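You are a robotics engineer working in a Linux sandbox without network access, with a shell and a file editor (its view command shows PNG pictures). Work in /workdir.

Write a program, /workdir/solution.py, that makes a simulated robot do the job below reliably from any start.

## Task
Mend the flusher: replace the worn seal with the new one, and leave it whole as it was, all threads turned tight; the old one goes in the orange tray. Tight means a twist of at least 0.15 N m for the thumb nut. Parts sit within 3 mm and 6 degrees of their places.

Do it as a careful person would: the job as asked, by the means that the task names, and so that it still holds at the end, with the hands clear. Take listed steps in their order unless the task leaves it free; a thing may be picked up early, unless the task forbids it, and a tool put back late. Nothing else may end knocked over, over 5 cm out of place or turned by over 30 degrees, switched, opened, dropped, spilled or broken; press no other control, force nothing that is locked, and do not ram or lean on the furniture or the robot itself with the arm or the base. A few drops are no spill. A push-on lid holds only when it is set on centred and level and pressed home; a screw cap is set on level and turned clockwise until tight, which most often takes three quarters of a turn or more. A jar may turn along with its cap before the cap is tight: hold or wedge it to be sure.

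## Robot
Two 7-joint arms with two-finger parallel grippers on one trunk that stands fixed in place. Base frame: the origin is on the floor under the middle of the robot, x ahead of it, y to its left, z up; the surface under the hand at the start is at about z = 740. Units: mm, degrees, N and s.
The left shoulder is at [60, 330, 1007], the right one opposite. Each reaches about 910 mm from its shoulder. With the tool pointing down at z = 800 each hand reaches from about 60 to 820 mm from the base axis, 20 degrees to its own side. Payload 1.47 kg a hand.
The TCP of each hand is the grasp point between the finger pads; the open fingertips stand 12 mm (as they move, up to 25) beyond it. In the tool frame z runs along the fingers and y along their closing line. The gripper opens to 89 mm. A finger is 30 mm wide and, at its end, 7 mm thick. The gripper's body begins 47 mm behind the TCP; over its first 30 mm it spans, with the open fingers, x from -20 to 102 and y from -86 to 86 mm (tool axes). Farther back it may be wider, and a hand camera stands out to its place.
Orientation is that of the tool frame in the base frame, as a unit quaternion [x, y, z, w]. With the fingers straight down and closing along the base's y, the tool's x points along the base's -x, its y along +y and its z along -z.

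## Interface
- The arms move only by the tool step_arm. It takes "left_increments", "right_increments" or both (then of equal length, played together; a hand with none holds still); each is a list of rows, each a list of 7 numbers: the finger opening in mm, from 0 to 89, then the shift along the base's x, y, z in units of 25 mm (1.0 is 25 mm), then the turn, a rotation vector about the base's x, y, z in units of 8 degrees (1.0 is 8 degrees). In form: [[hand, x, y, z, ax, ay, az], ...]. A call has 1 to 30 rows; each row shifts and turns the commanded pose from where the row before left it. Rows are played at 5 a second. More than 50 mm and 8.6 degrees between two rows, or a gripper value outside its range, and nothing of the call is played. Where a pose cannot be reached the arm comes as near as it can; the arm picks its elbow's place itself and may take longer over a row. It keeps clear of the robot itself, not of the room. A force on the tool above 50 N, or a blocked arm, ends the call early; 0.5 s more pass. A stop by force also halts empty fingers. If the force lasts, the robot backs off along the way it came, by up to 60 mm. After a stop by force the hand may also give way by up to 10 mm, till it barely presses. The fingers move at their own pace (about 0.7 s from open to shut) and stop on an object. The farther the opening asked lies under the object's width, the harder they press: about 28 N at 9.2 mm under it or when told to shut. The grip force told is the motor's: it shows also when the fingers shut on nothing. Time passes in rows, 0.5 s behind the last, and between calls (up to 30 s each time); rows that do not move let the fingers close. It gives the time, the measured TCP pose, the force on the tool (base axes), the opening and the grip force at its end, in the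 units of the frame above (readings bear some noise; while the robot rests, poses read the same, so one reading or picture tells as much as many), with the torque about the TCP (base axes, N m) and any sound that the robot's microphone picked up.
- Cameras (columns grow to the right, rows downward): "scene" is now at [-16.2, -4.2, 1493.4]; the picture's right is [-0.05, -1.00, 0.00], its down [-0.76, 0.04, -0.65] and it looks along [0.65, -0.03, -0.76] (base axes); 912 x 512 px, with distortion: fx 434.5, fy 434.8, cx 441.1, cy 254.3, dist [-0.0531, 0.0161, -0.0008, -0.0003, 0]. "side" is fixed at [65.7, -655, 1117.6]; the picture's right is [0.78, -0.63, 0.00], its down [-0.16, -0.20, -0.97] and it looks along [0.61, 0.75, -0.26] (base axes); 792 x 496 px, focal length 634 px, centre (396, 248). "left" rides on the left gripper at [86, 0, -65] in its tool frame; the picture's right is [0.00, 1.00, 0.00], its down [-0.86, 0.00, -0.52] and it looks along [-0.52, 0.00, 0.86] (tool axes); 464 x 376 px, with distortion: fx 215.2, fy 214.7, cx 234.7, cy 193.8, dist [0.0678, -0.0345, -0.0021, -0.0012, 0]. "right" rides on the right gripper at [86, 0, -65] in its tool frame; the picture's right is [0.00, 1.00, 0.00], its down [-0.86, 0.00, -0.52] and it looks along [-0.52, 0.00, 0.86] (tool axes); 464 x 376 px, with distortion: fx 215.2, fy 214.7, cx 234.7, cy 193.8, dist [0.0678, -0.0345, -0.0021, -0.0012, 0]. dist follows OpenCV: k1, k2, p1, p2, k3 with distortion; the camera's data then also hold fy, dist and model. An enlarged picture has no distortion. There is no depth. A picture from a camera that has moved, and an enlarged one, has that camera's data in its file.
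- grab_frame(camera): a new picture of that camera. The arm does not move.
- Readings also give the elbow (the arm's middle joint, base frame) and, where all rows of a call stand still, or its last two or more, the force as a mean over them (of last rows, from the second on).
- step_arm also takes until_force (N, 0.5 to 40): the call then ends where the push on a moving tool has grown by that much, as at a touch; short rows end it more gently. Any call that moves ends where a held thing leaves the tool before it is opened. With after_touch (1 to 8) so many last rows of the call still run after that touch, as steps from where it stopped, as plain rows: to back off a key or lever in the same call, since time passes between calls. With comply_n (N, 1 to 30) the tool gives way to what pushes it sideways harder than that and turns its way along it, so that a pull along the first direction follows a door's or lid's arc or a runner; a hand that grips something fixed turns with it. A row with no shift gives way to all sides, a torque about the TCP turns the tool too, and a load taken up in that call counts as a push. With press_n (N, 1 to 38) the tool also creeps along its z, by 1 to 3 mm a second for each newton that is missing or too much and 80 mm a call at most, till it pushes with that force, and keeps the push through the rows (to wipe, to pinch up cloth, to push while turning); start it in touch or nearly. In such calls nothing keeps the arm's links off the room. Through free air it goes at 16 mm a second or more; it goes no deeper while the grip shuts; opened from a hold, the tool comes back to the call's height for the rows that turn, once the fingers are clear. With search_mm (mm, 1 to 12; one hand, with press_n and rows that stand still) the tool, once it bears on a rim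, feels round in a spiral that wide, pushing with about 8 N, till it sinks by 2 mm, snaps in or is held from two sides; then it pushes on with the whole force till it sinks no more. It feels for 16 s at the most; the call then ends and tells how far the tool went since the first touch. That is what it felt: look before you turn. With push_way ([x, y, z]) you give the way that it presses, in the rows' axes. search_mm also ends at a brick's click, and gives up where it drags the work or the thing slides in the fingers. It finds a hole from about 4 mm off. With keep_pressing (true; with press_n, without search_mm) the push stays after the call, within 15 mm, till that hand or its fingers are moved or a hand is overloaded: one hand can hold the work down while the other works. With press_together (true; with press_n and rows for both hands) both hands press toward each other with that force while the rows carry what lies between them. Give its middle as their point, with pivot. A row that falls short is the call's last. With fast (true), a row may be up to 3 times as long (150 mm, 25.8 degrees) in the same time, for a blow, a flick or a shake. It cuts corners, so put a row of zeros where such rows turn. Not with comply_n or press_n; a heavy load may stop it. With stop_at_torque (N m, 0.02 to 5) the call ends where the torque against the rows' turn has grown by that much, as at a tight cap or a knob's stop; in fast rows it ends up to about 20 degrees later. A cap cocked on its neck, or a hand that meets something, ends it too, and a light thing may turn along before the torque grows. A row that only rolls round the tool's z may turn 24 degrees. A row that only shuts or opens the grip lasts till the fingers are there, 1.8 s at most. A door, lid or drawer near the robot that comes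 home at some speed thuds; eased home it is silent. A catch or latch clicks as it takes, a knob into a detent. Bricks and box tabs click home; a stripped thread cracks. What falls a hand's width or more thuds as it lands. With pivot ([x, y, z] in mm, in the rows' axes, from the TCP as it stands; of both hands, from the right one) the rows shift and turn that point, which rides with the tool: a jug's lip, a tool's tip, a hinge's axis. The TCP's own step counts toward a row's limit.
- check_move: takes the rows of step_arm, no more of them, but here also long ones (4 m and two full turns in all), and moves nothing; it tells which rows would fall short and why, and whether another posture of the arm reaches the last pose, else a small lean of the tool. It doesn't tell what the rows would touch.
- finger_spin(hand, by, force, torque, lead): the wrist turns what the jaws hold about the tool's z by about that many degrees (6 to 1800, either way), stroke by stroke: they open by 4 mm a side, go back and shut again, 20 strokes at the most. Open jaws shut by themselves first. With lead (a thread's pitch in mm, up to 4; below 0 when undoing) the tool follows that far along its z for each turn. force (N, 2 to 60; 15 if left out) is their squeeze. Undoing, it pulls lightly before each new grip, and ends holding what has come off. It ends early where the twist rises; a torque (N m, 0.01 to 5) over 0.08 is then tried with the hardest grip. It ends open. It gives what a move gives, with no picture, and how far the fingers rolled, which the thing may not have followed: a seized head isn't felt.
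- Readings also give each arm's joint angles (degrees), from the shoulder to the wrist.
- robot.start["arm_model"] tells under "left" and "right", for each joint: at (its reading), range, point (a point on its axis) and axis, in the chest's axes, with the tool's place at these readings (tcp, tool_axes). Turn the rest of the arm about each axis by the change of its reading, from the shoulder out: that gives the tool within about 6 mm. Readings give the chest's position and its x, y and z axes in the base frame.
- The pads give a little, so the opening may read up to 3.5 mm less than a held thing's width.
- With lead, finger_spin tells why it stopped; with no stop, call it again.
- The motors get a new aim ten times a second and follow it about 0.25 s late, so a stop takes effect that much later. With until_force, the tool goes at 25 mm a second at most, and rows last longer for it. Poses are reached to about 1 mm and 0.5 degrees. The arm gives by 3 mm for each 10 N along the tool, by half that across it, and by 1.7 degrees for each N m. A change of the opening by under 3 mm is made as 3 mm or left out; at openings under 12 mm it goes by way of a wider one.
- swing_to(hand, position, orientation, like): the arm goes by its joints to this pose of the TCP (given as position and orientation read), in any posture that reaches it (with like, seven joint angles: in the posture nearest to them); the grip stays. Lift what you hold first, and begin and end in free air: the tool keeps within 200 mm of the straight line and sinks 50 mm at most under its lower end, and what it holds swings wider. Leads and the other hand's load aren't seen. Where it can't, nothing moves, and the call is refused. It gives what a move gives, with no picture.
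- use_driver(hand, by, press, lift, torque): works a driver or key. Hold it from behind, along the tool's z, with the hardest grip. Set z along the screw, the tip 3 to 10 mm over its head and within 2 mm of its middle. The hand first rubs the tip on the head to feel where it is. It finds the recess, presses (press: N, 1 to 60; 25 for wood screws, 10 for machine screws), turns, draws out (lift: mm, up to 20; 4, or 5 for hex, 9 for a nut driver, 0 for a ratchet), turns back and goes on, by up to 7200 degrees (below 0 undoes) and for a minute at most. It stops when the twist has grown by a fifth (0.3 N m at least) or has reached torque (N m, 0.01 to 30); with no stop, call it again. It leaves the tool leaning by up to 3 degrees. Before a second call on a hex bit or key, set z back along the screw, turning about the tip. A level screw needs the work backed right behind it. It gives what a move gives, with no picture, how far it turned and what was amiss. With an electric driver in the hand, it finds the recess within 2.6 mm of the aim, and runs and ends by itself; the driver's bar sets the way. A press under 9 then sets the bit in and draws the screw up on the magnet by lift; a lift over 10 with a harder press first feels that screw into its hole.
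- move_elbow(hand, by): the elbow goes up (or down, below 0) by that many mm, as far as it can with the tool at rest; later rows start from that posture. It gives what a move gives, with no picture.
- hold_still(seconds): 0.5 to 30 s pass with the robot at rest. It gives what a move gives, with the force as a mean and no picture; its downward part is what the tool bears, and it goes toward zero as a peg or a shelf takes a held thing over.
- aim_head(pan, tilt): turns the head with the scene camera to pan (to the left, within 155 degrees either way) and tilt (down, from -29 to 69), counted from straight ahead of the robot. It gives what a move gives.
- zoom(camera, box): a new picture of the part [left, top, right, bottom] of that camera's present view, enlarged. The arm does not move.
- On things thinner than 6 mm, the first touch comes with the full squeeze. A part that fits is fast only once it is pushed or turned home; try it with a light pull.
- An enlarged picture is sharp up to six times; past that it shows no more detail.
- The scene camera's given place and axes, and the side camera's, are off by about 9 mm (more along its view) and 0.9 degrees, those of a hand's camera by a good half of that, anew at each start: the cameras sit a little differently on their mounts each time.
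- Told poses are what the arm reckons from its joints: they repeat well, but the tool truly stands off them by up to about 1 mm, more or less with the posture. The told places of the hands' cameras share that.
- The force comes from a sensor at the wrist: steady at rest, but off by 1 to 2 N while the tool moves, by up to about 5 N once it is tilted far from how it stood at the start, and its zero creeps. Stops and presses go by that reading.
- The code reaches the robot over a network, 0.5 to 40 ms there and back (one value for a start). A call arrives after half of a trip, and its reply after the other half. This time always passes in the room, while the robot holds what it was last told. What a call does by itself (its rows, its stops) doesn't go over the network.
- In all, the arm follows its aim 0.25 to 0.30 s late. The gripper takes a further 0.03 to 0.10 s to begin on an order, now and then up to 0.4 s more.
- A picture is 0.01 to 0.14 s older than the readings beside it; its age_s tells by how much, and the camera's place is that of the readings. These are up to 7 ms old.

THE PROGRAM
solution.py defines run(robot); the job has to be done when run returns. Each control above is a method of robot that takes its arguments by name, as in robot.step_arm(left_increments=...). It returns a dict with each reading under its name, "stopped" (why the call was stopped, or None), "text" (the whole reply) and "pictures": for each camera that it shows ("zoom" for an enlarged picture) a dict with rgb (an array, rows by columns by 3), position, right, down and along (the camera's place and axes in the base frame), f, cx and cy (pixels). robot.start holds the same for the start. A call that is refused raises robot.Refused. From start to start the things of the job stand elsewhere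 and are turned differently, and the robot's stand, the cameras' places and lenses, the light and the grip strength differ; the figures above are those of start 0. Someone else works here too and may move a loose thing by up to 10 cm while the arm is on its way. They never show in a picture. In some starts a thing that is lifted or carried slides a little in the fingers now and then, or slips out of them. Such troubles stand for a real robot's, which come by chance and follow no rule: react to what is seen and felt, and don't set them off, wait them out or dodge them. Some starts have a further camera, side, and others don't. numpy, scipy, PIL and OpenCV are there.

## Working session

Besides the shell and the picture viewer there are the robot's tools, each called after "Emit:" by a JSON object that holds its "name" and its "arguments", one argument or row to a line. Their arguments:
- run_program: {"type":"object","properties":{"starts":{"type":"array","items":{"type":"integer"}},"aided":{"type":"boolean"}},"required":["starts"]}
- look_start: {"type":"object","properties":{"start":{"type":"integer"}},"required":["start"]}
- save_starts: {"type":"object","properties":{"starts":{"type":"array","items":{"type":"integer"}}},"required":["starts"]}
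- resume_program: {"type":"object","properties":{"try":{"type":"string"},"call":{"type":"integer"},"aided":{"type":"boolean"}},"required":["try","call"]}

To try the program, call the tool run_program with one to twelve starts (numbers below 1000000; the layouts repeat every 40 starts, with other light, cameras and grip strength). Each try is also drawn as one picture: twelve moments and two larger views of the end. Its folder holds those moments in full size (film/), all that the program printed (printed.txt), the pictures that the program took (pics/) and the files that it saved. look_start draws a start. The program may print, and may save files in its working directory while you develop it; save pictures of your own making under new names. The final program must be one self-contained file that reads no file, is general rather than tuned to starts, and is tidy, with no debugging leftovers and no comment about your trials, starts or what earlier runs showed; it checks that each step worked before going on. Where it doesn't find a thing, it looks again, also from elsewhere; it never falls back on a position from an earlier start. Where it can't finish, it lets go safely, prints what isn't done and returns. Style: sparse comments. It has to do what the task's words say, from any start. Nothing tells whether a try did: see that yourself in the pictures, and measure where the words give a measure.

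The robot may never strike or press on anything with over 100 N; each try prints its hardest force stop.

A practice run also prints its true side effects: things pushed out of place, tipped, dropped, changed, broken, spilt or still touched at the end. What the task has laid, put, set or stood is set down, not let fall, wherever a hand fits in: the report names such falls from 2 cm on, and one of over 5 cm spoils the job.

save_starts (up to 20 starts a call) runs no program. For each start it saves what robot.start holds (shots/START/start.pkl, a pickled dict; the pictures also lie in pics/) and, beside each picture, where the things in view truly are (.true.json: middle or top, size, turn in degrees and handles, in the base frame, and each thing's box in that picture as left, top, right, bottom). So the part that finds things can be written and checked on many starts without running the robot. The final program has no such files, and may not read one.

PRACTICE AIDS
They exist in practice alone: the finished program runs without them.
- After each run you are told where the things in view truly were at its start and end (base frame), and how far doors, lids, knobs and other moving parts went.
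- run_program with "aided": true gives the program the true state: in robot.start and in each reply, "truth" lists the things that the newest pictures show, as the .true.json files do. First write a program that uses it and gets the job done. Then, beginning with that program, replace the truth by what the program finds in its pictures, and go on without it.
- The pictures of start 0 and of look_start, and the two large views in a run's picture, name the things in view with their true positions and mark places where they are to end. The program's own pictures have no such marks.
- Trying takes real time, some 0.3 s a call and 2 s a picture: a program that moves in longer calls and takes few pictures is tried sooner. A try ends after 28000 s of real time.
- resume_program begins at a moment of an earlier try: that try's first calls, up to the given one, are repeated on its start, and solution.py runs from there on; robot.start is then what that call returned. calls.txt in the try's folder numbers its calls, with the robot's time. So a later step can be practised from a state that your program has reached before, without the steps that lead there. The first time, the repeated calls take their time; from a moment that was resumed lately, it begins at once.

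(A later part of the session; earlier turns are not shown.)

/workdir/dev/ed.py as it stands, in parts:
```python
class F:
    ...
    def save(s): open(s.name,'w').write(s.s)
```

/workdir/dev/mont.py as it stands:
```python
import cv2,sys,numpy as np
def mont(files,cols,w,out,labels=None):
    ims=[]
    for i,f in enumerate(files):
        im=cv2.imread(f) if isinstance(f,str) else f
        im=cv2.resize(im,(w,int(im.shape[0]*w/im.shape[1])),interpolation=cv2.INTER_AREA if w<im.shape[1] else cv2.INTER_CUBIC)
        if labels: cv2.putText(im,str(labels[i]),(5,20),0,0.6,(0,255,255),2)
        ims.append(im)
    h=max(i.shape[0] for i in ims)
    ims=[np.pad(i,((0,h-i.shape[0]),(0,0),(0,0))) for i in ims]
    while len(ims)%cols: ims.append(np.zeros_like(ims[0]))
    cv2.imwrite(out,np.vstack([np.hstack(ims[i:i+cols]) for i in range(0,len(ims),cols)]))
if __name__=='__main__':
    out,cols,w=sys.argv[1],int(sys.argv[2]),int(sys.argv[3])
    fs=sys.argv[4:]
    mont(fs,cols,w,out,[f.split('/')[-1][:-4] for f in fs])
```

```bash
cd /workdir/runs/052_start302; ls; ls pics | tail -30; head -c 600 calls.txt; echo; tail -n 190 calls.txt | cut -c1-230
```

```text
calls.txt
film
film.png
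pics
printed.txt
solution.py
363_zoom.json
363_zoom.png
379_zoom.json
379_zoom.png
380_zoom.json
380_zoom.png
383_zoom.json
383_zoom.png
384_zoom.json
384_zoom.png
410_zoom.json
410_zoom.png
411_zoom.json
411_zoom.png
414_zoom.json
414_zoom.png
415_zoom.json
415_zoom.png
442_zoom.json
442_zoom.png
443_zoom.json
443_zoom.png
446_zoom.json
446_zoom.png
447_zoom.json
447_zoom.png
472_zoom.json
472_zoom.png
473_zoom.json
473_zoom.png
1 1.0 s step_arm
2 4.3 s swing_to
3 5.1 s step_arm
4 8.4 s swing_to
5 9.5 s aim_head
6 9.5 s grab_frame
7 11.5 s step_arm
8 15.3 s step_arm
9 16.3 s hold_still
10 16.4 s zoom
11 23.4 s step_arm
12 24.4 s hold_still
13 24.4 s zoom
14 28.8 s step_arm
15 29.8 s hold_still
16 29.9 s zoom
17 32.3 s step_arm
18 33.4 s hold_still
19 33.4 s zoom
20 35.4 s step_arm
21 36.4 s hold_still
22 36.5 s zoom
23 37.5 s step_arm
24 39.4 s step_arm
25 40.5 s step_arm
26 42.3 s step_arm
27 42.4 s check_move
28 44.1 s step_arm
29 50.2 s step_arm
30 51.2 s hold_still
31 51.3 s zoom
32 52.2 s step_arm
33 53.6 s step_
242 533.2 s zoom
243 534.8 s step_arm
244 536.1 s step_arm
245 537.8 s step_arm
246 541.8 s step_arm
247 543.8 s step_arm
248 544.7 s step_arm
249 548.7 s step_arm
250 549.4 s step_arm
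251 550.5 s hold_still
252 550.5 s zoom
253 550.6 s zoom
254 552.6 s step_arm
255 557.5 s step_arm
256 558.6 s hold_still
257 558.6 s zoom
258 559.5 s step_arm
259 562.6 s step_arm
260 563.6 s step_arm
261 564.7 s step_arm
262 566.1 s step_arm
263 567.5 s step_arm
264 568.8 s step_arm
265 569.8 s hold_still
266 569.9 s zoom
267 570.0 s zoom
268 570.1 s zoom
269 571.4 s step_arm
270 572.8 s step_arm
271 574.6 s step_arm
272 576.3 s step_arm
273 578.0 s step_arm
274 579.8 s step_arm
275 582.0 s step_arm
276 582.9 s step_arm
277 586.8 s step_arm
278 587.6 s step_arm
279 588.6 s hold_still
280 588.7 s zoom
281 588.9 s zoom
282 590.9 s step_arm
283 591.9 s hold_still
284 592.0 s zoom
285 592.8 s step_arm
286 596.0 s step_arm
287 597.1 s step_arm
288 598.2 s step_arm
289 599.8 s step_arm
290 601.4 s step_arm
291 602.4 s hold_still
292 602.5 s zoom
293 602.6 s zoom
294 602.7 s zoom
295 604.0 s step_arm
296 605.4 s step_arm
297 607.1 s step_arm
298 609.3 s step_arm
299 611.0 s step_arm
300 612.6 s step_arm
301 614.3 s step_arm
302 615.9 s step_arm
303 617.8 s step_arm
304 618.7 s step_arm
305 622.5 s step_arm
306 623.2 s step_arm
307 624.2 s hold_still
308 624.3 s zoom
309 624.4 s zoom
310 626.1 s step_arm
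311 630.9 s step_arm
312 631.9 s hold_still
313 631.9 s zoom
314 633.6 s step_arm
315 636.7 s step_arm
316 637.7 s step_arm
317 638.8 s step_arm
318 640.4 s step_arm
319 641.5 s step_arm
320 642.6 s hold_still
321 642.6 s zoom
322 642.8 s zoom
323 642.9 s zoom
324 644.1 s step_arm
325 645.4 s step_arm
326 647.3 s step_arm
327 648.0 s step_arm
328 648.8 s step_arm
329 650.6 s step_arm
330 651.3 s step_arm
331 652.0 s step_arm
332 653.8 s step_arm
333 654.9 s step_arm
334 657.3 s step_arm
335 658.2 s step_arm
336 660.4 s step_arm
337 661.1 s step_arm
338 662.2 s hold_still
339 662.2 s zoom
340 662.4 s zoom
341 663.3 s step_arm
342 664.4 s hold_still
343 664.4 s zoom
344 664.6 s zoom
345 665.6 s step_arm
346 668.0 s step_arm
347 668.7 s step_arm
348 671.2 s step_arm
349 679.0 s finger_spin
350 681.6 s step_arm
351 684.1 s step_arm
352 692.2 s finger_spin
353 694.7 s step_arm
354 697.3 s step_arm
355 705.3 s finger_spin
356 708.0 s step_arm
357 710.5 s step_arm
358 718.7 s finger_spin
359 721.3 s step_arm
360 723.8 s step_arm
361 731.9 s finger_spin
362 734.4 s step_arm
363 737.0 s step_arm
364 745.1 s finger_spin
365 747.5 s step_arm
366 750.3 s step_arm
367 751.3 s hold_still
368 751.3 s zoom
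369 751.5 s zoom
370 752.5 s step_arm
371 753.5 s hold_still
372 753.6 s zoom
373 753.7 s zoom
374 754.7 s step_arm
375 757.0 s step_arm
376 757.8 s step_arm
377 760.3 s step_arm
378 768.3 s finger_spin
379 770.9 s step_arm
380 773.4 s step_arm
381 781.5 s finger_spin
382 784.0 s step_arm
383 786.6 s step_arm
384 794.6 s finger_spin
385 797.3 s step_arm
386 800.0 s step_arm
387 808.1 s finger_spin
388 810.6 s step_arm
389 813.2 s step_arm
390 821.2 s finger_spin
391 823.8 s step_arm
392 826.3 s step_arm
393 834.1 s finger_spin
394 836.5 s step_arm
395 839.0 s step_arm
396 840.1 s hold_still
397 840.1 s zoom
398 840.3 s zoom
399 841.3 s step_arm
400 842.3 s hold_still
401 842.3 s zoom
402 842.5 s zoom
403 843.5 s step_arm
404 845.8 s step_arm
405 846.6 s step_arm
406 849.1 s step_arm
407 857.3 s finger_spin
408 859.9 s step_arm
409 862.4 s step_arm
410 870.5 s finger_spin
411 873.0 s step_arm
412 875.6 s step_arm
413 883.6 s finger_spin
414 886.2 s step_arm
415 888.7 s step_arm
416 896.5 s finger_spin
417 899.0 s step_arm
418 901.7 s step_arm
419 909.8 s finger_spin
420 912.3 s step_arm
421 914.9 s step_arm
422 922.9 s finger_spin
423 925.3 s step_arm
424 927.8 s step_arm
425 928.9 s hold_still
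426 928.9 s zoom
427 929.1 s zoom
428 929.3 s check_move
429 930.5 s step_arm
430 933.2 s step_arm
431 935.7 s step_arm
```

View /workdir/runs/052_start302/film.png

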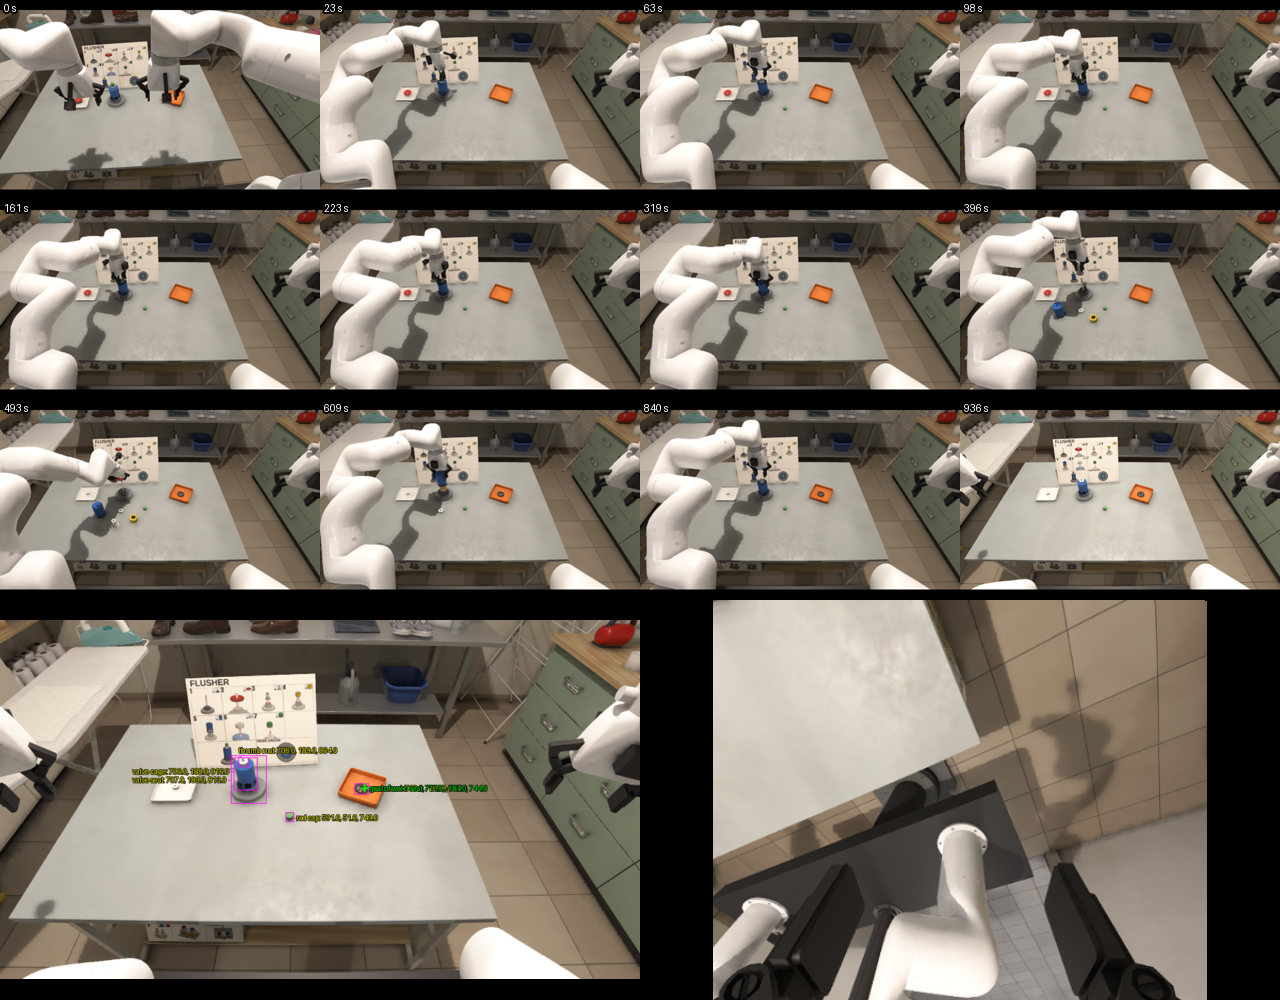

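```bash
cd /workdir/runs/052_start302/pics; python3 -c "
from PIL import Image, ImageDraw
names=['379','380','383','384','410','411','414','415','442','443','446','447']
W=Image.new('RGB',(464*4,376*3))
for i,n in enumerate(names):
    im=Image.open(n+'_zoom.png').convert('RGB'); print(n, im.size)
    im=im.resize((464,376)); ImageDraw.Draw(im).text((5,5),n,fill=(255,0,0))
    W.paste(im,(464*(i%4),376*(i//4)))
W.save('/workdir/dev/m302.png')
"; cat 383_zoom.json; cd /workdir/dev; cat build.py; sed -n 1,60p vt.py
```

```text
379 (464, 380)
380 (464, 380)
383 (464, 380)
384 (464, 380)
410 (464, 380)
411 (464, 380)
414 (464, 380)
415 (464, 380)
442 (464, 380)
443 (464, 380)
446 (464, 380)
447 (464, 380)
{"position": [790.4, 169.0, 993.2], "right": [-0.2123, -0.9772, -0.0006], "down": [-0.8365, 0.1814, 0.5172], "along": [-0.5052, 0.1103, -0.8559], "f": 895.8, "cx": 234.6, "cy": 197.1, "age_s": 0.054}"""build.py [final] | build.py resume RUN CALL [code]"""
import sys,re,pickle,zlib,base64
final='final' in sys.argv
out=[]
for f in ('p1_vision','p2_arm','p3_plan','p4_job'):
    for l in open(f'/workdir/dev/{f}.py').read().split('\n'):
        if re.match(r'from (p\d_\w+|dbg) import',l): continue
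        if final and l.rstrip().endswith('#D'): continue
        out.append(l)
s='\n'.join(out)
s=re.sub(r'\n{4,}','\n\n\n',s)
if not final:
    dbg=open('/workdir/dev/dbg.py').read()
    if 'resume' in sys.argv:
        from off import states
        items=[]
        for run,calls in zip(sys.argv[2].split('+'),sys.argv[3].split('+')):
            base,ds=states(run)
            items+=[(base,[d for d in ds if d['n']==int(c)][0],sys.argv[4] if len(sys.argv)>4 else '') for c in calls.split(',')]
        blob=base64.b64encode(zlib.compress(pickle.dumps(items))).decode()
        dbg=dbg.replace('RESUME=None',f'import pickle,zlib,base64\nRESUME=pickle.loads(zlib.decompress(base64.b64decode("{blob}")))')
    s=s.replace('UP = np.array',dbg+'\nUP = np.array',1)
open('/workdir/solution.py','w').write(s.rstrip()+'\n')
compile(s,'solution.py','exec')
print(len(s.split('\n')),'lines')
import json,cv2,numpy as np,sys
sys.path.insert(0,'/workdir/dev')
from mont import mont
np.set_printoptions(precision=2,suppress=True,linewidth=200)
def load(path):
    p=json.load(open(path+'.json')); p['rgb']=cv2.imread(path+'.png')[...,::-1]; return p
def draw(view,items,k=2):
    im=cv2.resize(view.rgb.astype(np.uint8)[...,::-1],None,fx=k,fy=k,interpolation=cv2.INTER_CUBIC)
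    for shape,base,axis in items:
        _,px,_=view.edges_of(shape,base,axis,1.5)
        for u in px:
            if np.abs(u).max()<5000: cv2.circle(im,tuple(np.rint(((u+.5)*k-.5)*8).astype(int)),8,(255,0,255),-1,cv2.LINE_AA,3)
    return im
import pickle,glob
def views(pattern,kind=None):
    from p1_vision import View,Shape,Drum
    for f in sorted(glob.glob(pattern)):
        with open(f,'rb') as fh:
            while True:
                try: d=pickle.load(fh)
                except EOFError: break
                if kind and d['kind']!=kind: continue
                v=View(dict(rgb=d['rgb'],position=d['eye'],right=d['axes'][:,0],down=d['axes'][:,1],along=d['axes'][:,2],f=d['f'][0],fy=d['f'][1],cx=d['c'][0]+.5,cy=d['c'][1]+.5,dist=d['dist']),None); v.fingers=d['fingers']
                if d['load']: v.load=(Shape(*[Drum(*x) for x in d['load'][0]]),*d['load'][1:])
                d['file']=f.split('/')[-2]
                yield v,d
def sheet(ims,cols,out='/workdir/dev/m0.png'):
    h=max(i.shape[0] for i in ims); w=max(i.shape[1] for i in ims)
    S=np.zeros((h*((len(ims)+cols-1)//cols),w*cols,3),np.uint8)
    for k,i in enumerate(ims): S[k//cols*h:k//cols*h+i.shape[0],k%cols*w:k%cols*w+i.shape[1]]=i
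    cv2.imwrite(out,S)
```

View /workdir/dev/m302.png

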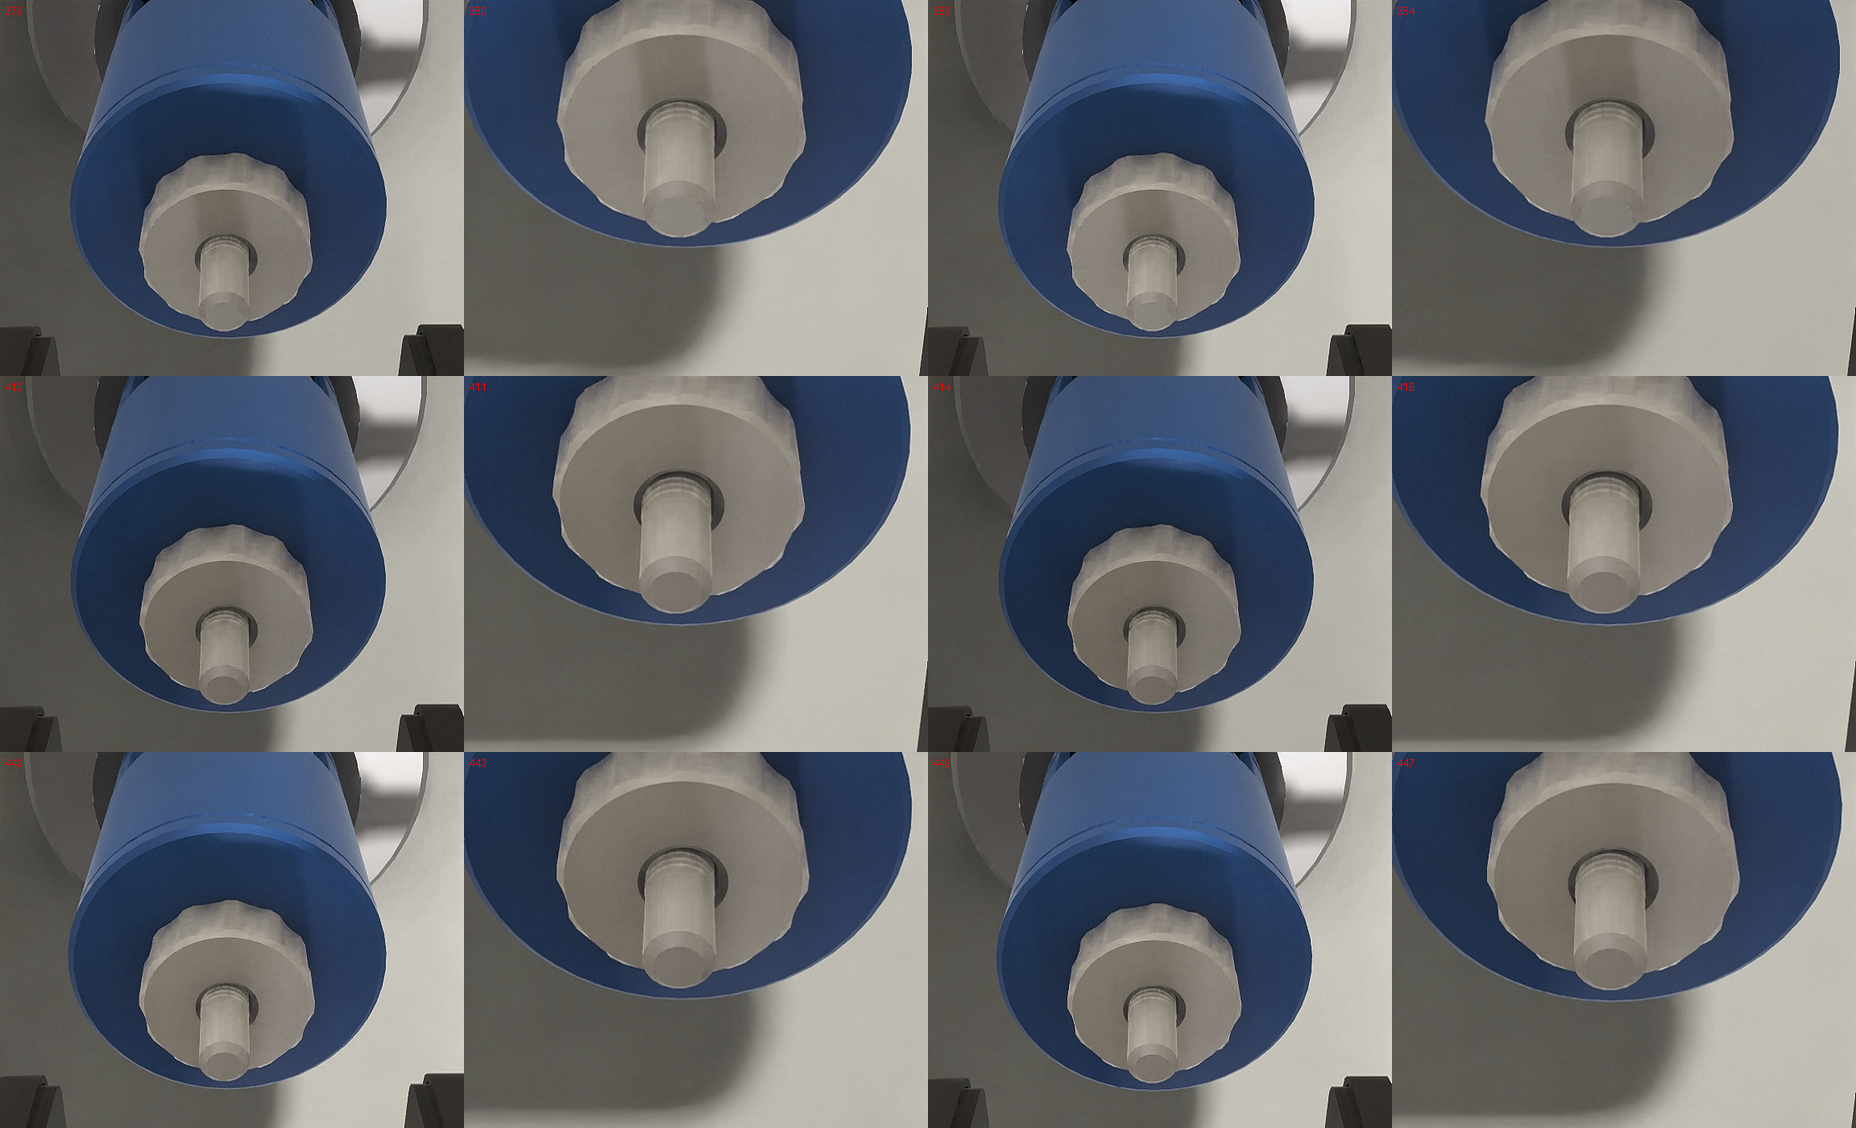

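```bash
cd /workdir/runs/052_start302; sed -n 30,241p calls.txt | awk '{printf "%s:%s:%s  ", $1,$2,substr($4,1,6)} END{print ""}' | fold -w 220; ls pics | grep png | tr '\n' ' '; echo; cd ../052_start300; tail -n 150 calls.txt | awk '{printf "%s:%s:%s  ", $1,$2,substr($4,1,6)} END{print ""}' | fold -w 220;  ls pics | grep png | tail -30 | tr '\n' ' '
```

```text
30:51.2:hold_s  31:51.3:zoom  32:52.2:step_a  33:53.6:step_a  34:57.0:step_a  35:58.0:step_a  36:59.5:step_a  37:60.6:hold_s  38:60.6:zoom  39:61.9:step_a  40:63.2:step_a  41:64.3:hold_s  42:64.3:zoom  43:64.5:zoom  44:6
5.4:step_a  45:67.8:step_a  46:68.5:step_a  47:71.0:step_a  48:81.8:finger  49:84.5:step_a  50:87.2:step_a  51:97.6:finger  52:100.2:step_a  53:102.7:step_a  54:113.2:finger  55:115.8:step_a  56:118.3:step_a  57:128.9:fi
nger  58:131.4:step_a  59:134.1:step_a  60:144.9:finger  61:147.4:step_a  62:150.0:step_a  63:160.6:finger  64:163.1:step_a  65:165.7:step_a  66:176.4:finger  67:178.9:step_a  68:181.5:step_a  69:191.9:finger  70:194.6:s
tep_a  71:197.1:step_a  72:207.6:finger  73:210.1:step_a  74:212.8:step_a  75:223.2:finger  76:225.7:step_a  77:228.3:step_a  78:239.0:finger  79:241.5:step_a  80:244.1:step_a  81:254.8:finger  82:257.3:step_a  83:259.9:
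step_a  84:270.6:finger  85:273.1:step_a  86:275.7:step_a  87:286.3:finger  88:288.9:step_a  89:291.4:step_a  90:299.8:finger  91:300.5:step_a  92:302.1:step_a  93:303.6:step_a  94:303.7:check_  95:305.4:step_a  96:307.0
:step_a  97:308.0:step_a  98:309.0:hold_s  99:309.0:zoom  100:311.5:step_a  101:312.5:hold_s  102:312.5:zoom  103:312.7:zoom  104:313.8:step_a  105:317.6:step_a  106:318.5:step_a  107:319.2:step_a  108:325.8:step_a  109:
325.9:check_  110:327.9:step_a  111:334.6:step_a  112:335.6:step_a  113:336.6:hold_s  114:336.7:zoom  115:337.7:step_a  116:339.1:step_a  117:342.3:step_a  118:343.3:step_a  119:344.8:step_a  120:345.8:hold_s  121:345.9:
zoom  122:347.6:step_a  123:348.6:hold_s  124:348.6:zoom  125:348.8:zoom  126:349.8:step_a  127:353.8:step_a  128:354.9:step_a  129:355.7:step_a  130:360.2:step_a  131:360.4:check_  132:362.1:step_a  133:368.7:step_a  13
4:369.7:hold_s  135:369.8:zoom  136:370.8:step_a  137:372.1:step_a  138:375.3:step_a  139:376.2:step_a  140:377.8:step_a  141:378.8:hold_s  142:378.8:zoom  143:380.3:step_a  144:381.6:step_a  145:382.7:hold_s  146:382.7:
zoom  147:382.8:zoom  148:384.0:step_a  149:388.1:step_a  150:389.1:step_a  151:389.8:step_a  152:395.6:step_a  153:395.7:check_  154:397.8:step_a  155:404.4:step_a  156:405.3:step_a  157:406.4:hold_s  158:406.4:zoom  15
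9:407.6:step_a  160:408.9:step_a  161:412.2:step_a  162:413.2:step_a  163:414.9:step_a  164:415.9:hold_s  165:415.9:zoom  166:418.1:step_a  167:419.1:hold_s  168:419.1:zoom  169:419.2:zoom  170:420.3:step_a  171:425.8:st
ep_a  172:427.5:step_a  173:428.2:step_a  174:430.4:step_a  175:431.1:step_a  176:434.9:step_a  177:437.0:step_a  178:443.6:step_a  179:449.5:step_a  180:450.5:hold_s  181:450.6:grab_f  182:451.4:step_a  183:452.5:hold_s
  184:452.5:grab_f  185:452.6:zoom  186:454.1:step_a  187:455.4:step_a  188:457.7:step_a  189:458.7:step_a  190:460.4:step_a  191:461.4:hold_s  192:461.4:zoom  193:461.6:grab_f  194:465.0:step_a  195:467.3:step_a  196:46
8.3:hold_s  197:468.4:zoom  198:470.2:step_a  199:471.2:hold_s  200:471.2:zoom  201:473.1:step_a  202:474.2:hold_s  203:474.2:zoom  204:475.8:step_a  205:479.0:step_a  206:480.5:step_a  207:481.7:step_a  208:483.1:step_a
  209:485.4:step_a  210:487.1:step_a  211:488.1:hold_s  212:488.1:zoom  213:488.3:zoom  214:488.4:zoom  215:489.5:step_a  216:490.9:step_a  217:492.6:step_a  218:496.8:step_a  219:497.6:step_a  220:499.3:step_a  221:501.
3:step_a  222:502.2:step_a  223:507.4:step_a  224:508.1:step_a  225:509.2:hold_s  226:509.2:zoom  227:509.3:zoom  228:516.3:step_a  229:520.6:step_a  230:521.7:hold_s  231:521.7:zoom  232:522.6:step_a  233:525.8:step_a  
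234:526.7:step_a  235:527.9:step_a  236:529.2:step_a  237:530.6:step_a  238:531.9:step_a  239:533.0:hold_s  240:533.0:zoom  241:533.1:zoom  
000_left.png 000_right.png 000_scene.png 000_side.png 007_scene.png 012_zoom.png 016_zoom.png 020_zoom.png 023_zoom.png 027_zoom.png 038_zoom.png 046_zoom.png 051_zoom.png 052_zoom.png 125_zoom.png 128_zoom.png 129_zoom.png 142_zoom.png 149_zoom.png 152_zoom.png 153_zoom.png 164_zoom.png 172_zoom.png 176_zoom.png 177_zoom.png 189_zoom.png 196_zoom.png 200_zoom.png 201_zoom.png 214_left.png 217_left.png 218_zoom.png 225_zoom.png 226_left.png 231_zoom.png 234_zoom.png 237_zoom.png 246_zoom.png 247_zoom.png 248_zoom.png 261_zoom.png 262_zoom.png 267_zoom.png 276_zoom.png 277_zoom.png 278_zoom.png 289_zoom.png 290_zoom.png 294_zoom.png 303_zoom.png 304_zoom.png 305_zoom.png 318_zoom.png 319_zoom.png 322_zoom.png 330_zoom.png 331_zoom.png 332_zoom.png 347_zoom.png 348_zoom.png 352_zoom.png 361_zoom.png 362_zoom.png 363_zoom.png 379_zoom.png 380_zoom.png 383_zoom.png 384_zoom.png 410_zoom.png 411_zoom.png 414_zoom.png 415_zoom.png 442_zoom.png 443_zoom.png 446_zoom.png 447_zoom.png 472_zoom.png 473_zoom.png 
324:644.4:step_a  325:649.9:step_a  326:650.9:hold_s  327:650.9:zoom  328:651.8:step_a  329:654.9:step_a  330:656.1:step_a  331:657.2:step_a  332:658.8:step_a  333:660.1:step_a  334:661.2:hold_s  335:661.2:zoom  336:661.
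3:zoom  337:661.4:zoom  338:662.6:step_a  339:663.9:step_a  340:665.6:step_a  341:666.8:step_a  342:668.5:step_a  343:669.4:step_a  344:671.3:step_a  345:672.1:step_a  346:673.1:hold_s  347:673.1:zoom  348:673.3:zoom  34
9:674.2:step_a  350:675.2:hold_s  351:675.2:zoom  352:675.4:zoom  353:676.3:step_a  354:678.5:step_a  355:679.2:step_a  356:681.7:step_a  357:689.9:finger  358:692.4:step_a  359:695.0:step_a  360:703.1:finger  361:705.6:
step_a  362:708.2:step_a  363:716.0:finger  364:718.7:step_a  365:721.2:step_a  366:729.5:finger  367:732.0:step_a  368:734.6:step_a  369:742.8:finger  370:745.4:step_a  371:747.9:step_a  372:756.0:finger  373:758.6:step
_a  374:761.1:step_a  375:769.2:finger  376:771.9:step_a  377:774.5:step_a  378:782.6:finger  379:785.1:step_a  380:787.7:step_a  381:795.5:finger  382:798.1:step_a  383:800.6:step_a  384:808.7:finger  385:811.3:step_a  
386:813.8:step_a  387:822.0:finger  388:824.5:step_a  389:827.0:step_a  390:835.2:finger  391:837.7:step_a  392:840.2:step_a  393:848.5:finger  394:851.0:step_a  395:853.6:step_a  396:861.7:finger  397:864.2:step_a  398:
866.8:step_a  399:880.6:finger  400:881.8:step_a  401:882.7:step_a  402:883.8:step_a  403:884.6:step_a  404:885.3:step_a  405:886.1:step_a  406:886.8:step_a  407:887.5:step_a  408:888.3:step_a  409:889.0:step_a  410:889.
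8:step_a  411:890.5:step_a  412:891.3:step_a  413:892.0:step_a  414:892.8:step_a  415:893.5:step_a  416:894.2:step_a  417:895.0:step_a  418:895.7:step_a  419:896.5:step_a  420:897.2:step_a  421:897.9:step_a  422:898.8:st
ep_a  423:899.5:step_a  424:900.3:step_a  425:901.0:step_a  426:901.8:step_a  427:902.5:step_a  428:903.2:step_a  429:904.0:step_a  430:904.7:step_a  431:905.5:step_a  432:906.2:step_a  433:907.0:step_a  434:907.9:step_a
  435:908.8:step_a  436:911.2:step_a  437:912.3:step_a  438:913.4:hold_s  439:913.4:zoom  440:913.5:zoom  441:914.9:step_a  442:919.8:step_a  443:920.8:hold_s  444:920.8:zoom  445:921.7:step_a  446:924.8:step_a  447:925.
8:step_a  448:926.9:step_a  449:928.5:step_a  450:930.0:step_a  451:931.0:hold_s  452:931.0:zoom  453:931.2:zoom  454:931.3:zoom  455:932.4:step_a  456:933.7:step_a  457:935.8:step_a  458:939.9:step_a  459:941.7:step_a  
460:943.5:step_a  461:944.6:step_a  462:944.6:check_  463:946.0:step_a  464:948.7:step_a  465:950.8:step_a  466:951.5:swing_  467:954.7:step_a  468:956.6:step_a  469:957.7:hold_s  470:957.7:zoom  471:957.9:check_  472:96
0.5:step_a  473:963.8:step_a  
293_zoom.png 303_zoom.png 304_zoom.png 308_zoom.png 318_zoom.png 319_zoom.png 320_zoom.png 333_zoom.png 334_zoom.png 338_zoom.png 346_zoom.png 347_zoom.png 348_zoom.png 363_zoom.png 364_zoom.png 368_zoom.png 376_zoom.png 377_zoom.png 378_zoom.png 388_zoom.png 389_zoom.png 393_zoom.png 394_zoom.png 486_zoom.png 487_zoom.png 491_zoom.png 499_zoom.png 500_zoom.png 502_zoom.png 518_zoom.png 
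```

```bash
cd /workdir/dev; cat dbg.py; cat off.py; grep -n '#D' p4_job.py | cut -c1-200
```

```text
import numpy as np, time
np.set_printoptions(precision=1,suppress=True,linewidth=250)
S={'t':0,'truth':{},'n':0,'t0':time.time(),'lines':[]}
def log(*a):
    S['lines'].append(' '.join([f"[{S['n']} {S['t']:.0f}s]"]+[str(x).replace('array','').replace('np.float64','') for x in a]))
    with open('log.txt','a') as f: f.write(S['lines'][-1]+'\n')
def err(name,p,part=None):
    t=S['truth'].get(name)
    if t is None: return f'at {np.round(p,1)}'
    c=np.array(t.get('centre',t.get('top')),float)
    if part is not None: c[2]-=part.shape.height/2
    d=np.array(p)-c
    return f"err {np.round(d if part is not None else d[:2],1)}"+(f" tilt {t['tilt']}" if t.get('tilt') else '')
class Spy:
    def __init__(s,r):
        global RESUME
        if isinstance(RESUME,list): RESUME=min(RESUME,key=lambda x:sum(np.linalg.norm(a['told'][0]-r.start[k+'_position'])+abs(a['width']-r.start[k+'_gripper_width']) for k,a in x[1]['arms'].items()))
        s.r=r; s.start=RESUME[0]['start'] if RESUME else r.start; s.Refused=r.Refused; s.note(r.start)
    def note(s,r):
        S['t']=r.get('time_s',S['t'])
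        for t in r.get('truth',[]) or []: S['truth'][t['name']]=t
    def __getattr__(s,n):
        f=getattr(s.r,n)
        def g(**k):
            r=f(**k); S['n']+=1; s.note(r)
            if n=='check_move':
                if 'short' in r['text']: log('      # CHECK',r['text'][:170])
                return r
            extra=[l for l in r['text'].split('\n') if l.strip() and not l.startswith(('left_','right_','chest','head','time_s','stopped')) and 'allow a turn' not in l]
            if n not in('zoom','grab_frame','aim_head'):
                h=k.get('hand') or ('left' if 'left_increments' in k else 'right')
                odd=r.get('stopped') and 'until_force' not in k
                if extra or odd or n not in('step_arm','hold_still'):
                    log('      #',n,{a:b for a,b in k.items() if not isinstance(b,list)},'|',r.get('stopped'),extra,r[h+'_position'],r[h+'_gripper_width'],np.round(r[h+'_joint angles']))
                with open('trace.txt','a') as fh:
                    rows=k.get(h+'_increments') or [[0]*7]
                    fh.write(f"{S['n']} {S['t']} {n} {h} n{len(rows)} g{rows[0][0]:.0f} d{np.round(np.sum(rows,0)[1:4]*25,1)} p{r[h+'_position']} F{r[h+'_ft_force']} T{r[h+'_wrist_torque']} w{r[h+'_gripper_width']} j{np.round(r[h+'_joint angles'])} {r.get('stopped')} {extra}\n")
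            return r
        return g

def keep(kind,view,**k):
    import pickle
    S['k']=S.get('k',0)+1
    d=dict(kind=kind,n=S['n'],rgb=view.rgb.astype(np.uint8),eye=view.eye,axes=view.axes,f=view.f,c=view.c,dist=view.dist,fingers=view.fingers,load=view.load and ([tuple(d) for d in view.load[0].drums],*view.load[1:]),**k)
    with open('views.pkl','ab') as f: pickle.dump(d,f)

RESUME=None
def plain(job):
    P=('base','axis','last_seen','rests','offset','checked','fast','strayed')
    return dict(n=S['n'],job={k:getattr(job,k) for k in('flusher','tray','spares','bad_spots','false_finds')},arm=job.arm and job.arm.side,stack=[p.name for p in job.stack],
        parts={p.name:{k:getattr(p,k) for k in P} for p in job.parts},
        arms={a.side:dict(aim=tuple(a.aim),told=tuple(a.told),opening=a.opening,width=a.width,mount=a.mount,calibrated=a.calibrated,part=a.part and a.part.name,hold=a.hold and tuple(a.hold)) for a in job.arms})
def save_state(job):
    import pickle
    if job.arm and not S.get('saved'):
        S['saved']=1
        st=dict(job.robot.start); st.pop('truth',None)
        st['pictures']={k:dict(v,rgb=np.zeros_like(v['rgb'])) for k,v in st['pictures'].items() if k in('left','right')}
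        pickle.dump(dict(start=st,table=job.table,leaflet=job.leaflet),open('base.pkl','wb'))
    with open('states.pkl','ab') as f: pickle.dump(plain(job),f)
    log('STEP',[p.name for p in job.stack[-1:]],[a.part.name for a in job.arms if a.part])
def load_state(job,base,d,G):
    by={p.name:p for p in job.parts}
    job.table,job.leaflet=base['table'],base['leaflet']
    job.__dict__.update(d['job']); job.stack=[by[n] for n in d['stack']]
    for n,v in d['parts'].items(): by[n].__dict__.update(v)
    for a in job.arms:
        v=d['arms'][a.side]; a.__dict__.update(v)
        a.aim,a.told=G['Pose'](*v['aim']),G['Pose'](*v['told']); a.part=by.get(v['part']); a.hold=v['hold'] and G['Hold'](*v['hold'])
        if a.side==d['arm']: job.arm=a
def restore(job,G):
    if RESUME:
        base,d,code=RESUME
        load_state(job,base,d,G); S['n']=d['n']
        r=job.robot.hold_still(seconds=0.5)
        for a in job.arms: a.read(r)
        try: exec(code,dict(G,job=job,arm=job.arm,robot=job.robot))
        except G['Trouble'] as t: log('induced',t)
import pickle,sys
sys.path.insert(0,'/workdir/dev')
def states(run):
    base=pickle.load(open(f'/workdir/runs/{run}/base.pkl','rb')); ds=[]
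    with open(f'/workdir/runs/{run}/states.pkl','rb') as f:
        while True:
            try: ds.append(pickle.load(f))
            except EOFError: return base,ds
def job_at(run,n=None):
    import p4_job,dbg
    dbg.log=p4_job.log=lambda *a:print(*a)
    p4_job.keep=lambda *a,**k:None
    base,ds=states(run); d=ds[-1] if n is None else [d for d in ds if d['n']==n][0]
    class R: start=base['start']
    job=p4_job.Job(R); dbg.load_state(job,base,d,vars(p4_job)); return job
1:from p3_plan import *  #D
2:from dbg import log, err, Spy, keep, save_state, restore  #D
163:        log("survey", self.arm.side, err("valve seat", self.flusher), err("new seal", self.new.base), err("orange tray", self.tray), board)  #D
181:                log("cal", swing, reach, [(f.base - guess, round(f.score, 2)) for f in fits[:1]])  #D
195:            log("mount", fit.mount, round(fit.score, 2), err("valve seat" if shape is not SEAL else "worn seal", fit.base))  #D
236:            log("  flusher", radius, [round(f.score, 2) for f in fits], fits and err("valve seat", fits[0].base))  #D
267:        log("  rod", *[(round(fit.score, 2), fit.base - self.flusher, err("valve seat", fit.base)) for fit in fits[:1]])  #D
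273:        keep("level", view, name=part.name, flusher=self.flusher, stack=[(p.name, p.rests) for p in self.stack])  #D
284:        log("  level", part.name, round(home.score, 2), round(away.score, 2), away.base - self.flusher - part.home * UP, "home" if fit is home else "AWAY")  #D
306:                        score = fit.score  #D
307:        log("  spot", part.name, radius, len(axes), best and (round(score, 2), round(part.floor() - TABLE, 1), part.axis, err(part.name, part.middle(part.base, part.axis) - part.shape.height / 2 *
317:            keep("part", view, name=part.name, base=part.base, axis=part.axis)  #D
334:        keep("hold", view, base=base, axis=axis, name=part.name)  #D
348:        log("  nocolour", part.name) if max(merits) < slid.score else None  #D
349:        log("  hold", part.name, round(still.score, 2), (still.base - base) @ axes, "|", round(slid.score, 2), (slid.base - base) @ axes, np.degrees((slid.axis - axis) @ axes), "SLID" if fit is sl
363:            keep("over", view, name=part.name, spot=spot)  #D
412:        log("  grip", part.name, arm.width, arm.force)  #D
420:            log("   rubs", arm.part.name, round(z - arm.aim.place[2], 1), arm.force - slack)  #D
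484:        log("  snug", [int(100 * t) for t in twists], arm.force, arm.width)  #D
515:            log("   caught", arm.part.name, round(level - entry, 1), hop, arm.told.place - arm.aim.place, arm.force)  #D
548:        log("   on", part.name, round(arm.told.place[2] - pose.place[2] - end, 1), arm.force)  #D
618:        log("  down", part.name, round(arm.aim.place[2] - pose.place[2], 1), arm.force)  #D
652:        log("  floor", round(error, 1), arm.force)  #D
695:            log("  tray", whole, place is not None and err("orange tray", place))  #D
723:        save_state(self)  #D
768:                log("TROUBLE", trouble)  #D
802:    robot = Spy(robot)  #D
804:    restore(job, globals())  #D
808:        log(__import__("traceback").format_exc())  #D
```

```bash
cd /workdir/runs; python3 -c "
from PIL import Image, ImageDraw
names=[('302',n) for n in ['051','052','125','128','129','347','352','361','362','363']]+[('300',n) for n in ['368','378','388','389','486','487']]
W=Image.new('RGB',(464*4,376*4))
for i,(r,n) in enumerate(names):
    im=Image.open(f'052_start{r}/pics/{n}_zoom.png').convert('RGB')
    im=im.resize((464,376)); ImageDraw.Draw(im).text((5,5),r+' '+n,fill=(255,0,0))
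    W.paste(im,(464*(i%4),376*(i//4)))
W.save('/workdir/dev/m302.png')
"
```

```text
(no output)
```

View /workdir/dev/m302.png

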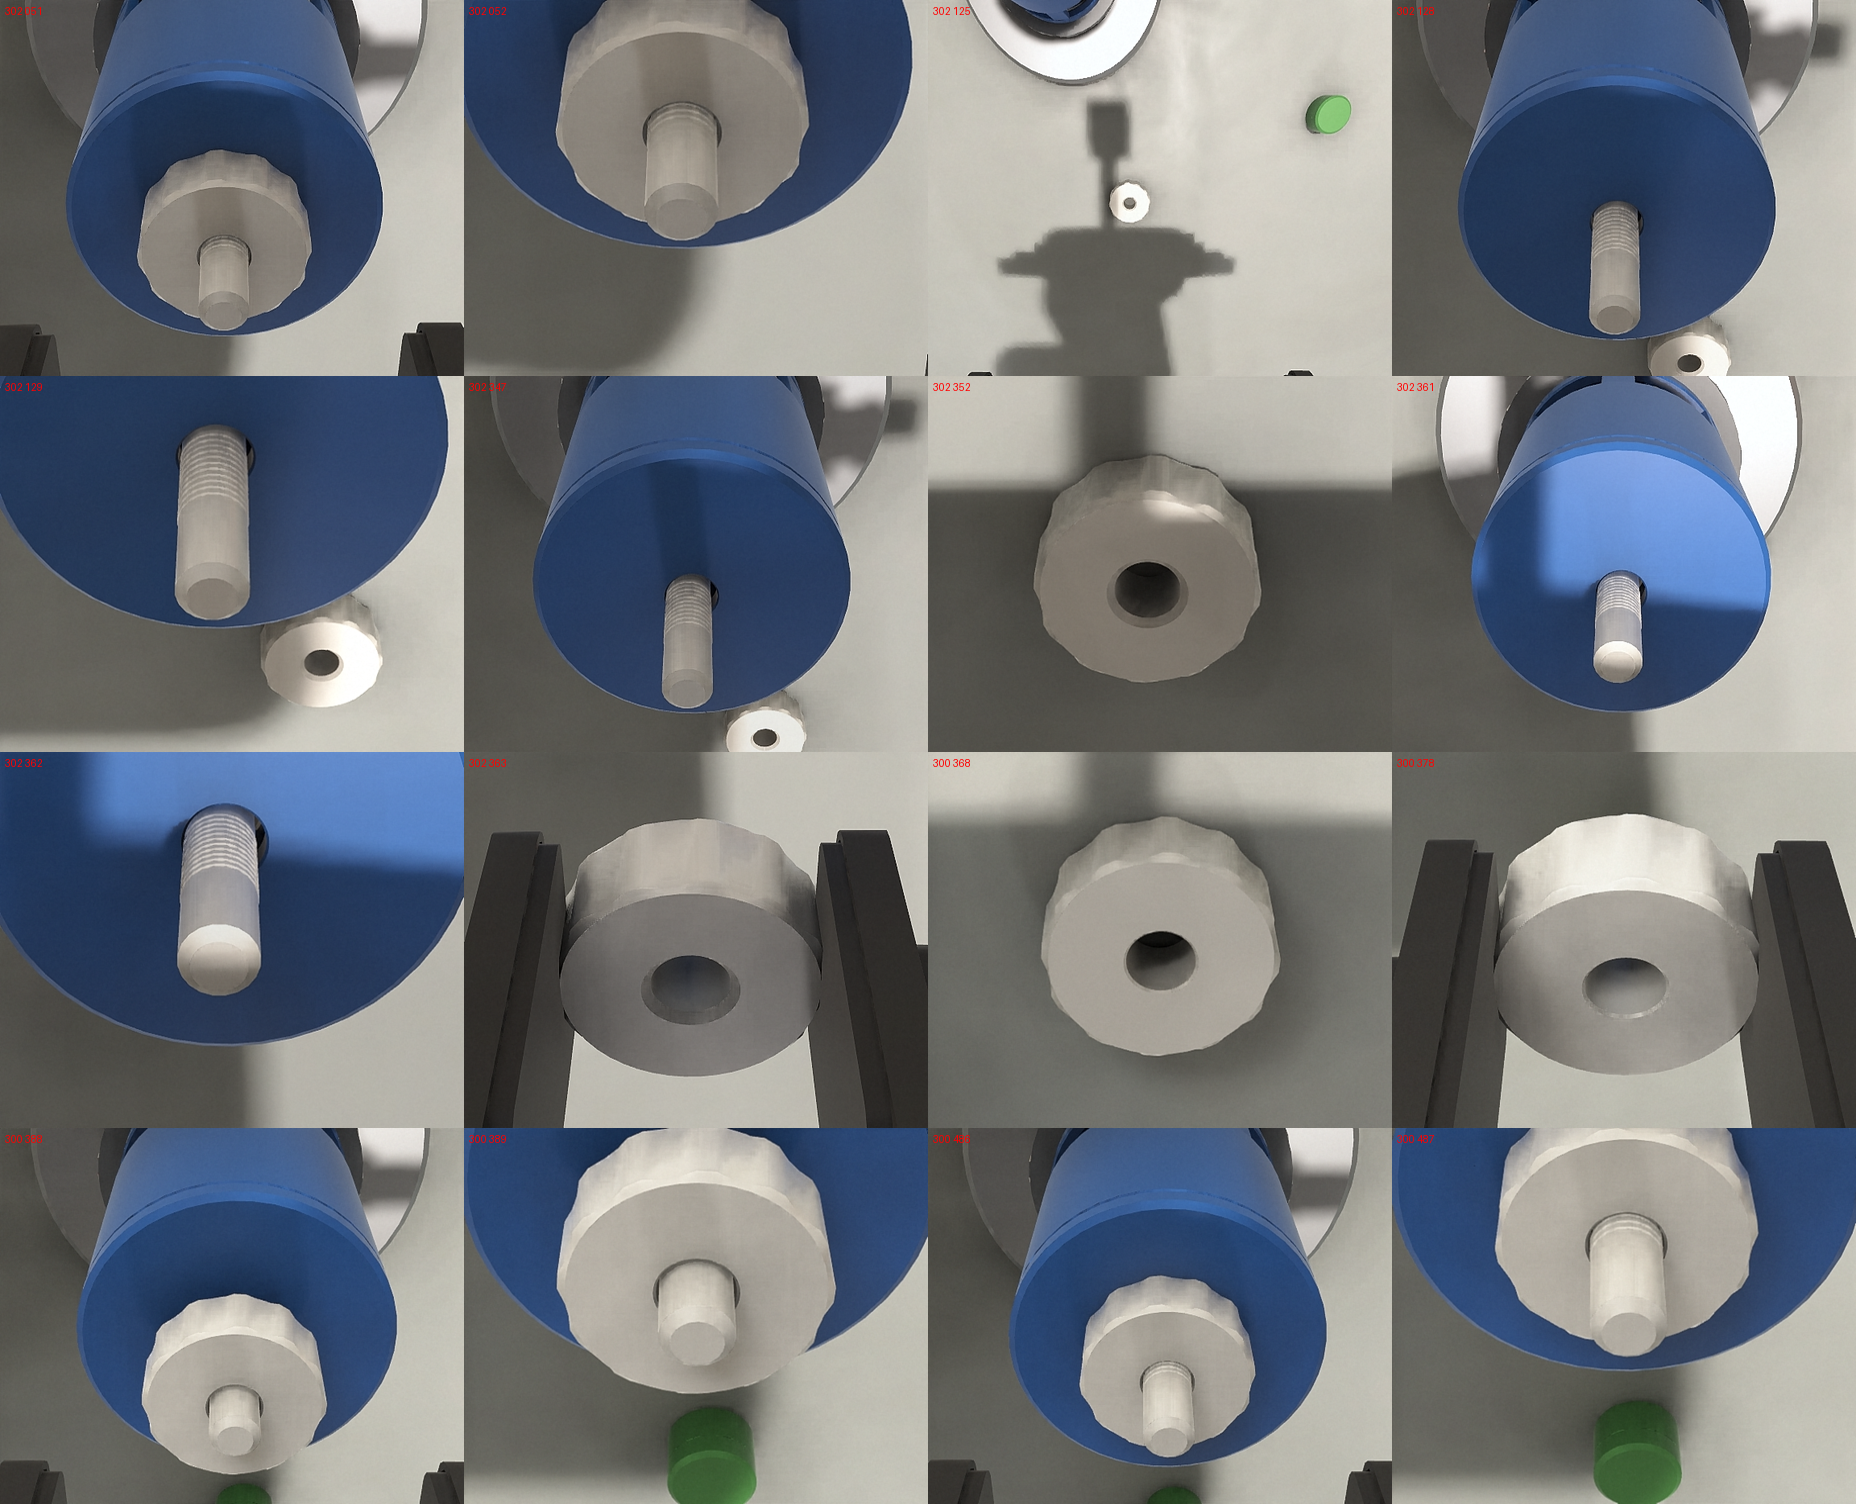

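```bash
cd /workdir; cp solution.py dev/final_052.py; mkdir -p dev/bak8; cp dev/p?_*.py dev/bak8/; cat > solution.py <<'EOF'
def run(robot):
    r = robot.grab_frame(camera="scene")
    for t in r["truth"]:
        print(t)
    r = robot.grab_frame(camera="left")
    for t in r["truth"]:
        print(t)
EOF
grep -l "tilt" runs/*/log.txt 2>/dev/null | head -40; grep -h -o "spot [a-z ]* .*tilt [0-9.]*" runs/*/log.txt | awk '{print $2,$3,$NF}' | sort | uniq -c | sort -k2 | head -60
```

```text
runs/010_start0/log.txt
runs/011_start1/log.txt
runs/011_start10/log.txt
runs/011_start11/log.txt
runs/011_start2/log.txt
runs/011_start3/log.txt
runs/011_start4/log.txt
runs/011_start5/log.txt
runs/011_start6/log.txt
runs/011_start7/log.txt
runs/011_start8/log.txt
runs/011_start9/log.txt
runs/013_start0/log.txt
runs/013_start1/log.txt
runs/013_start2/log.txt
runs/013_start3/log.txt
runs/017_start10/log.txt
runs/017_start15/log.txt
runs/017_start16/log.txt
runs/017_start19/log.txt
runs/017_start20/log.txt
runs/017_start21/log.txt
runs/017_start22/log.txt
runs/017_start23/log.txt
runs/017_start24/log.txt
runs/018_start16/log.txt
runs/018_start22/log.txt
runs/019_start10/log.txt
runs/019_start13/log.txt
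runs/019_start16/log.txt
runs/019_start22/log.txt
runs/019_start25/log.txt
runs/019_start26/log.txt
runs/019_start27/log.txt
runs/019_start34/log.txt
runs/020_start10/log.txt
runs/020_start16/log.txt
runs/020_start25/log.txt
runs/020_start3/log.txt
runs/020_start30/log.txt
      1 float 150 90
      2 float 8 180
      1 float 8 90
      5 lift tube 101
     12 rod cap 180
      9 rod cap 89
     13 rod cap 90
      4 valve cage 90
      3 worn seal 180
```

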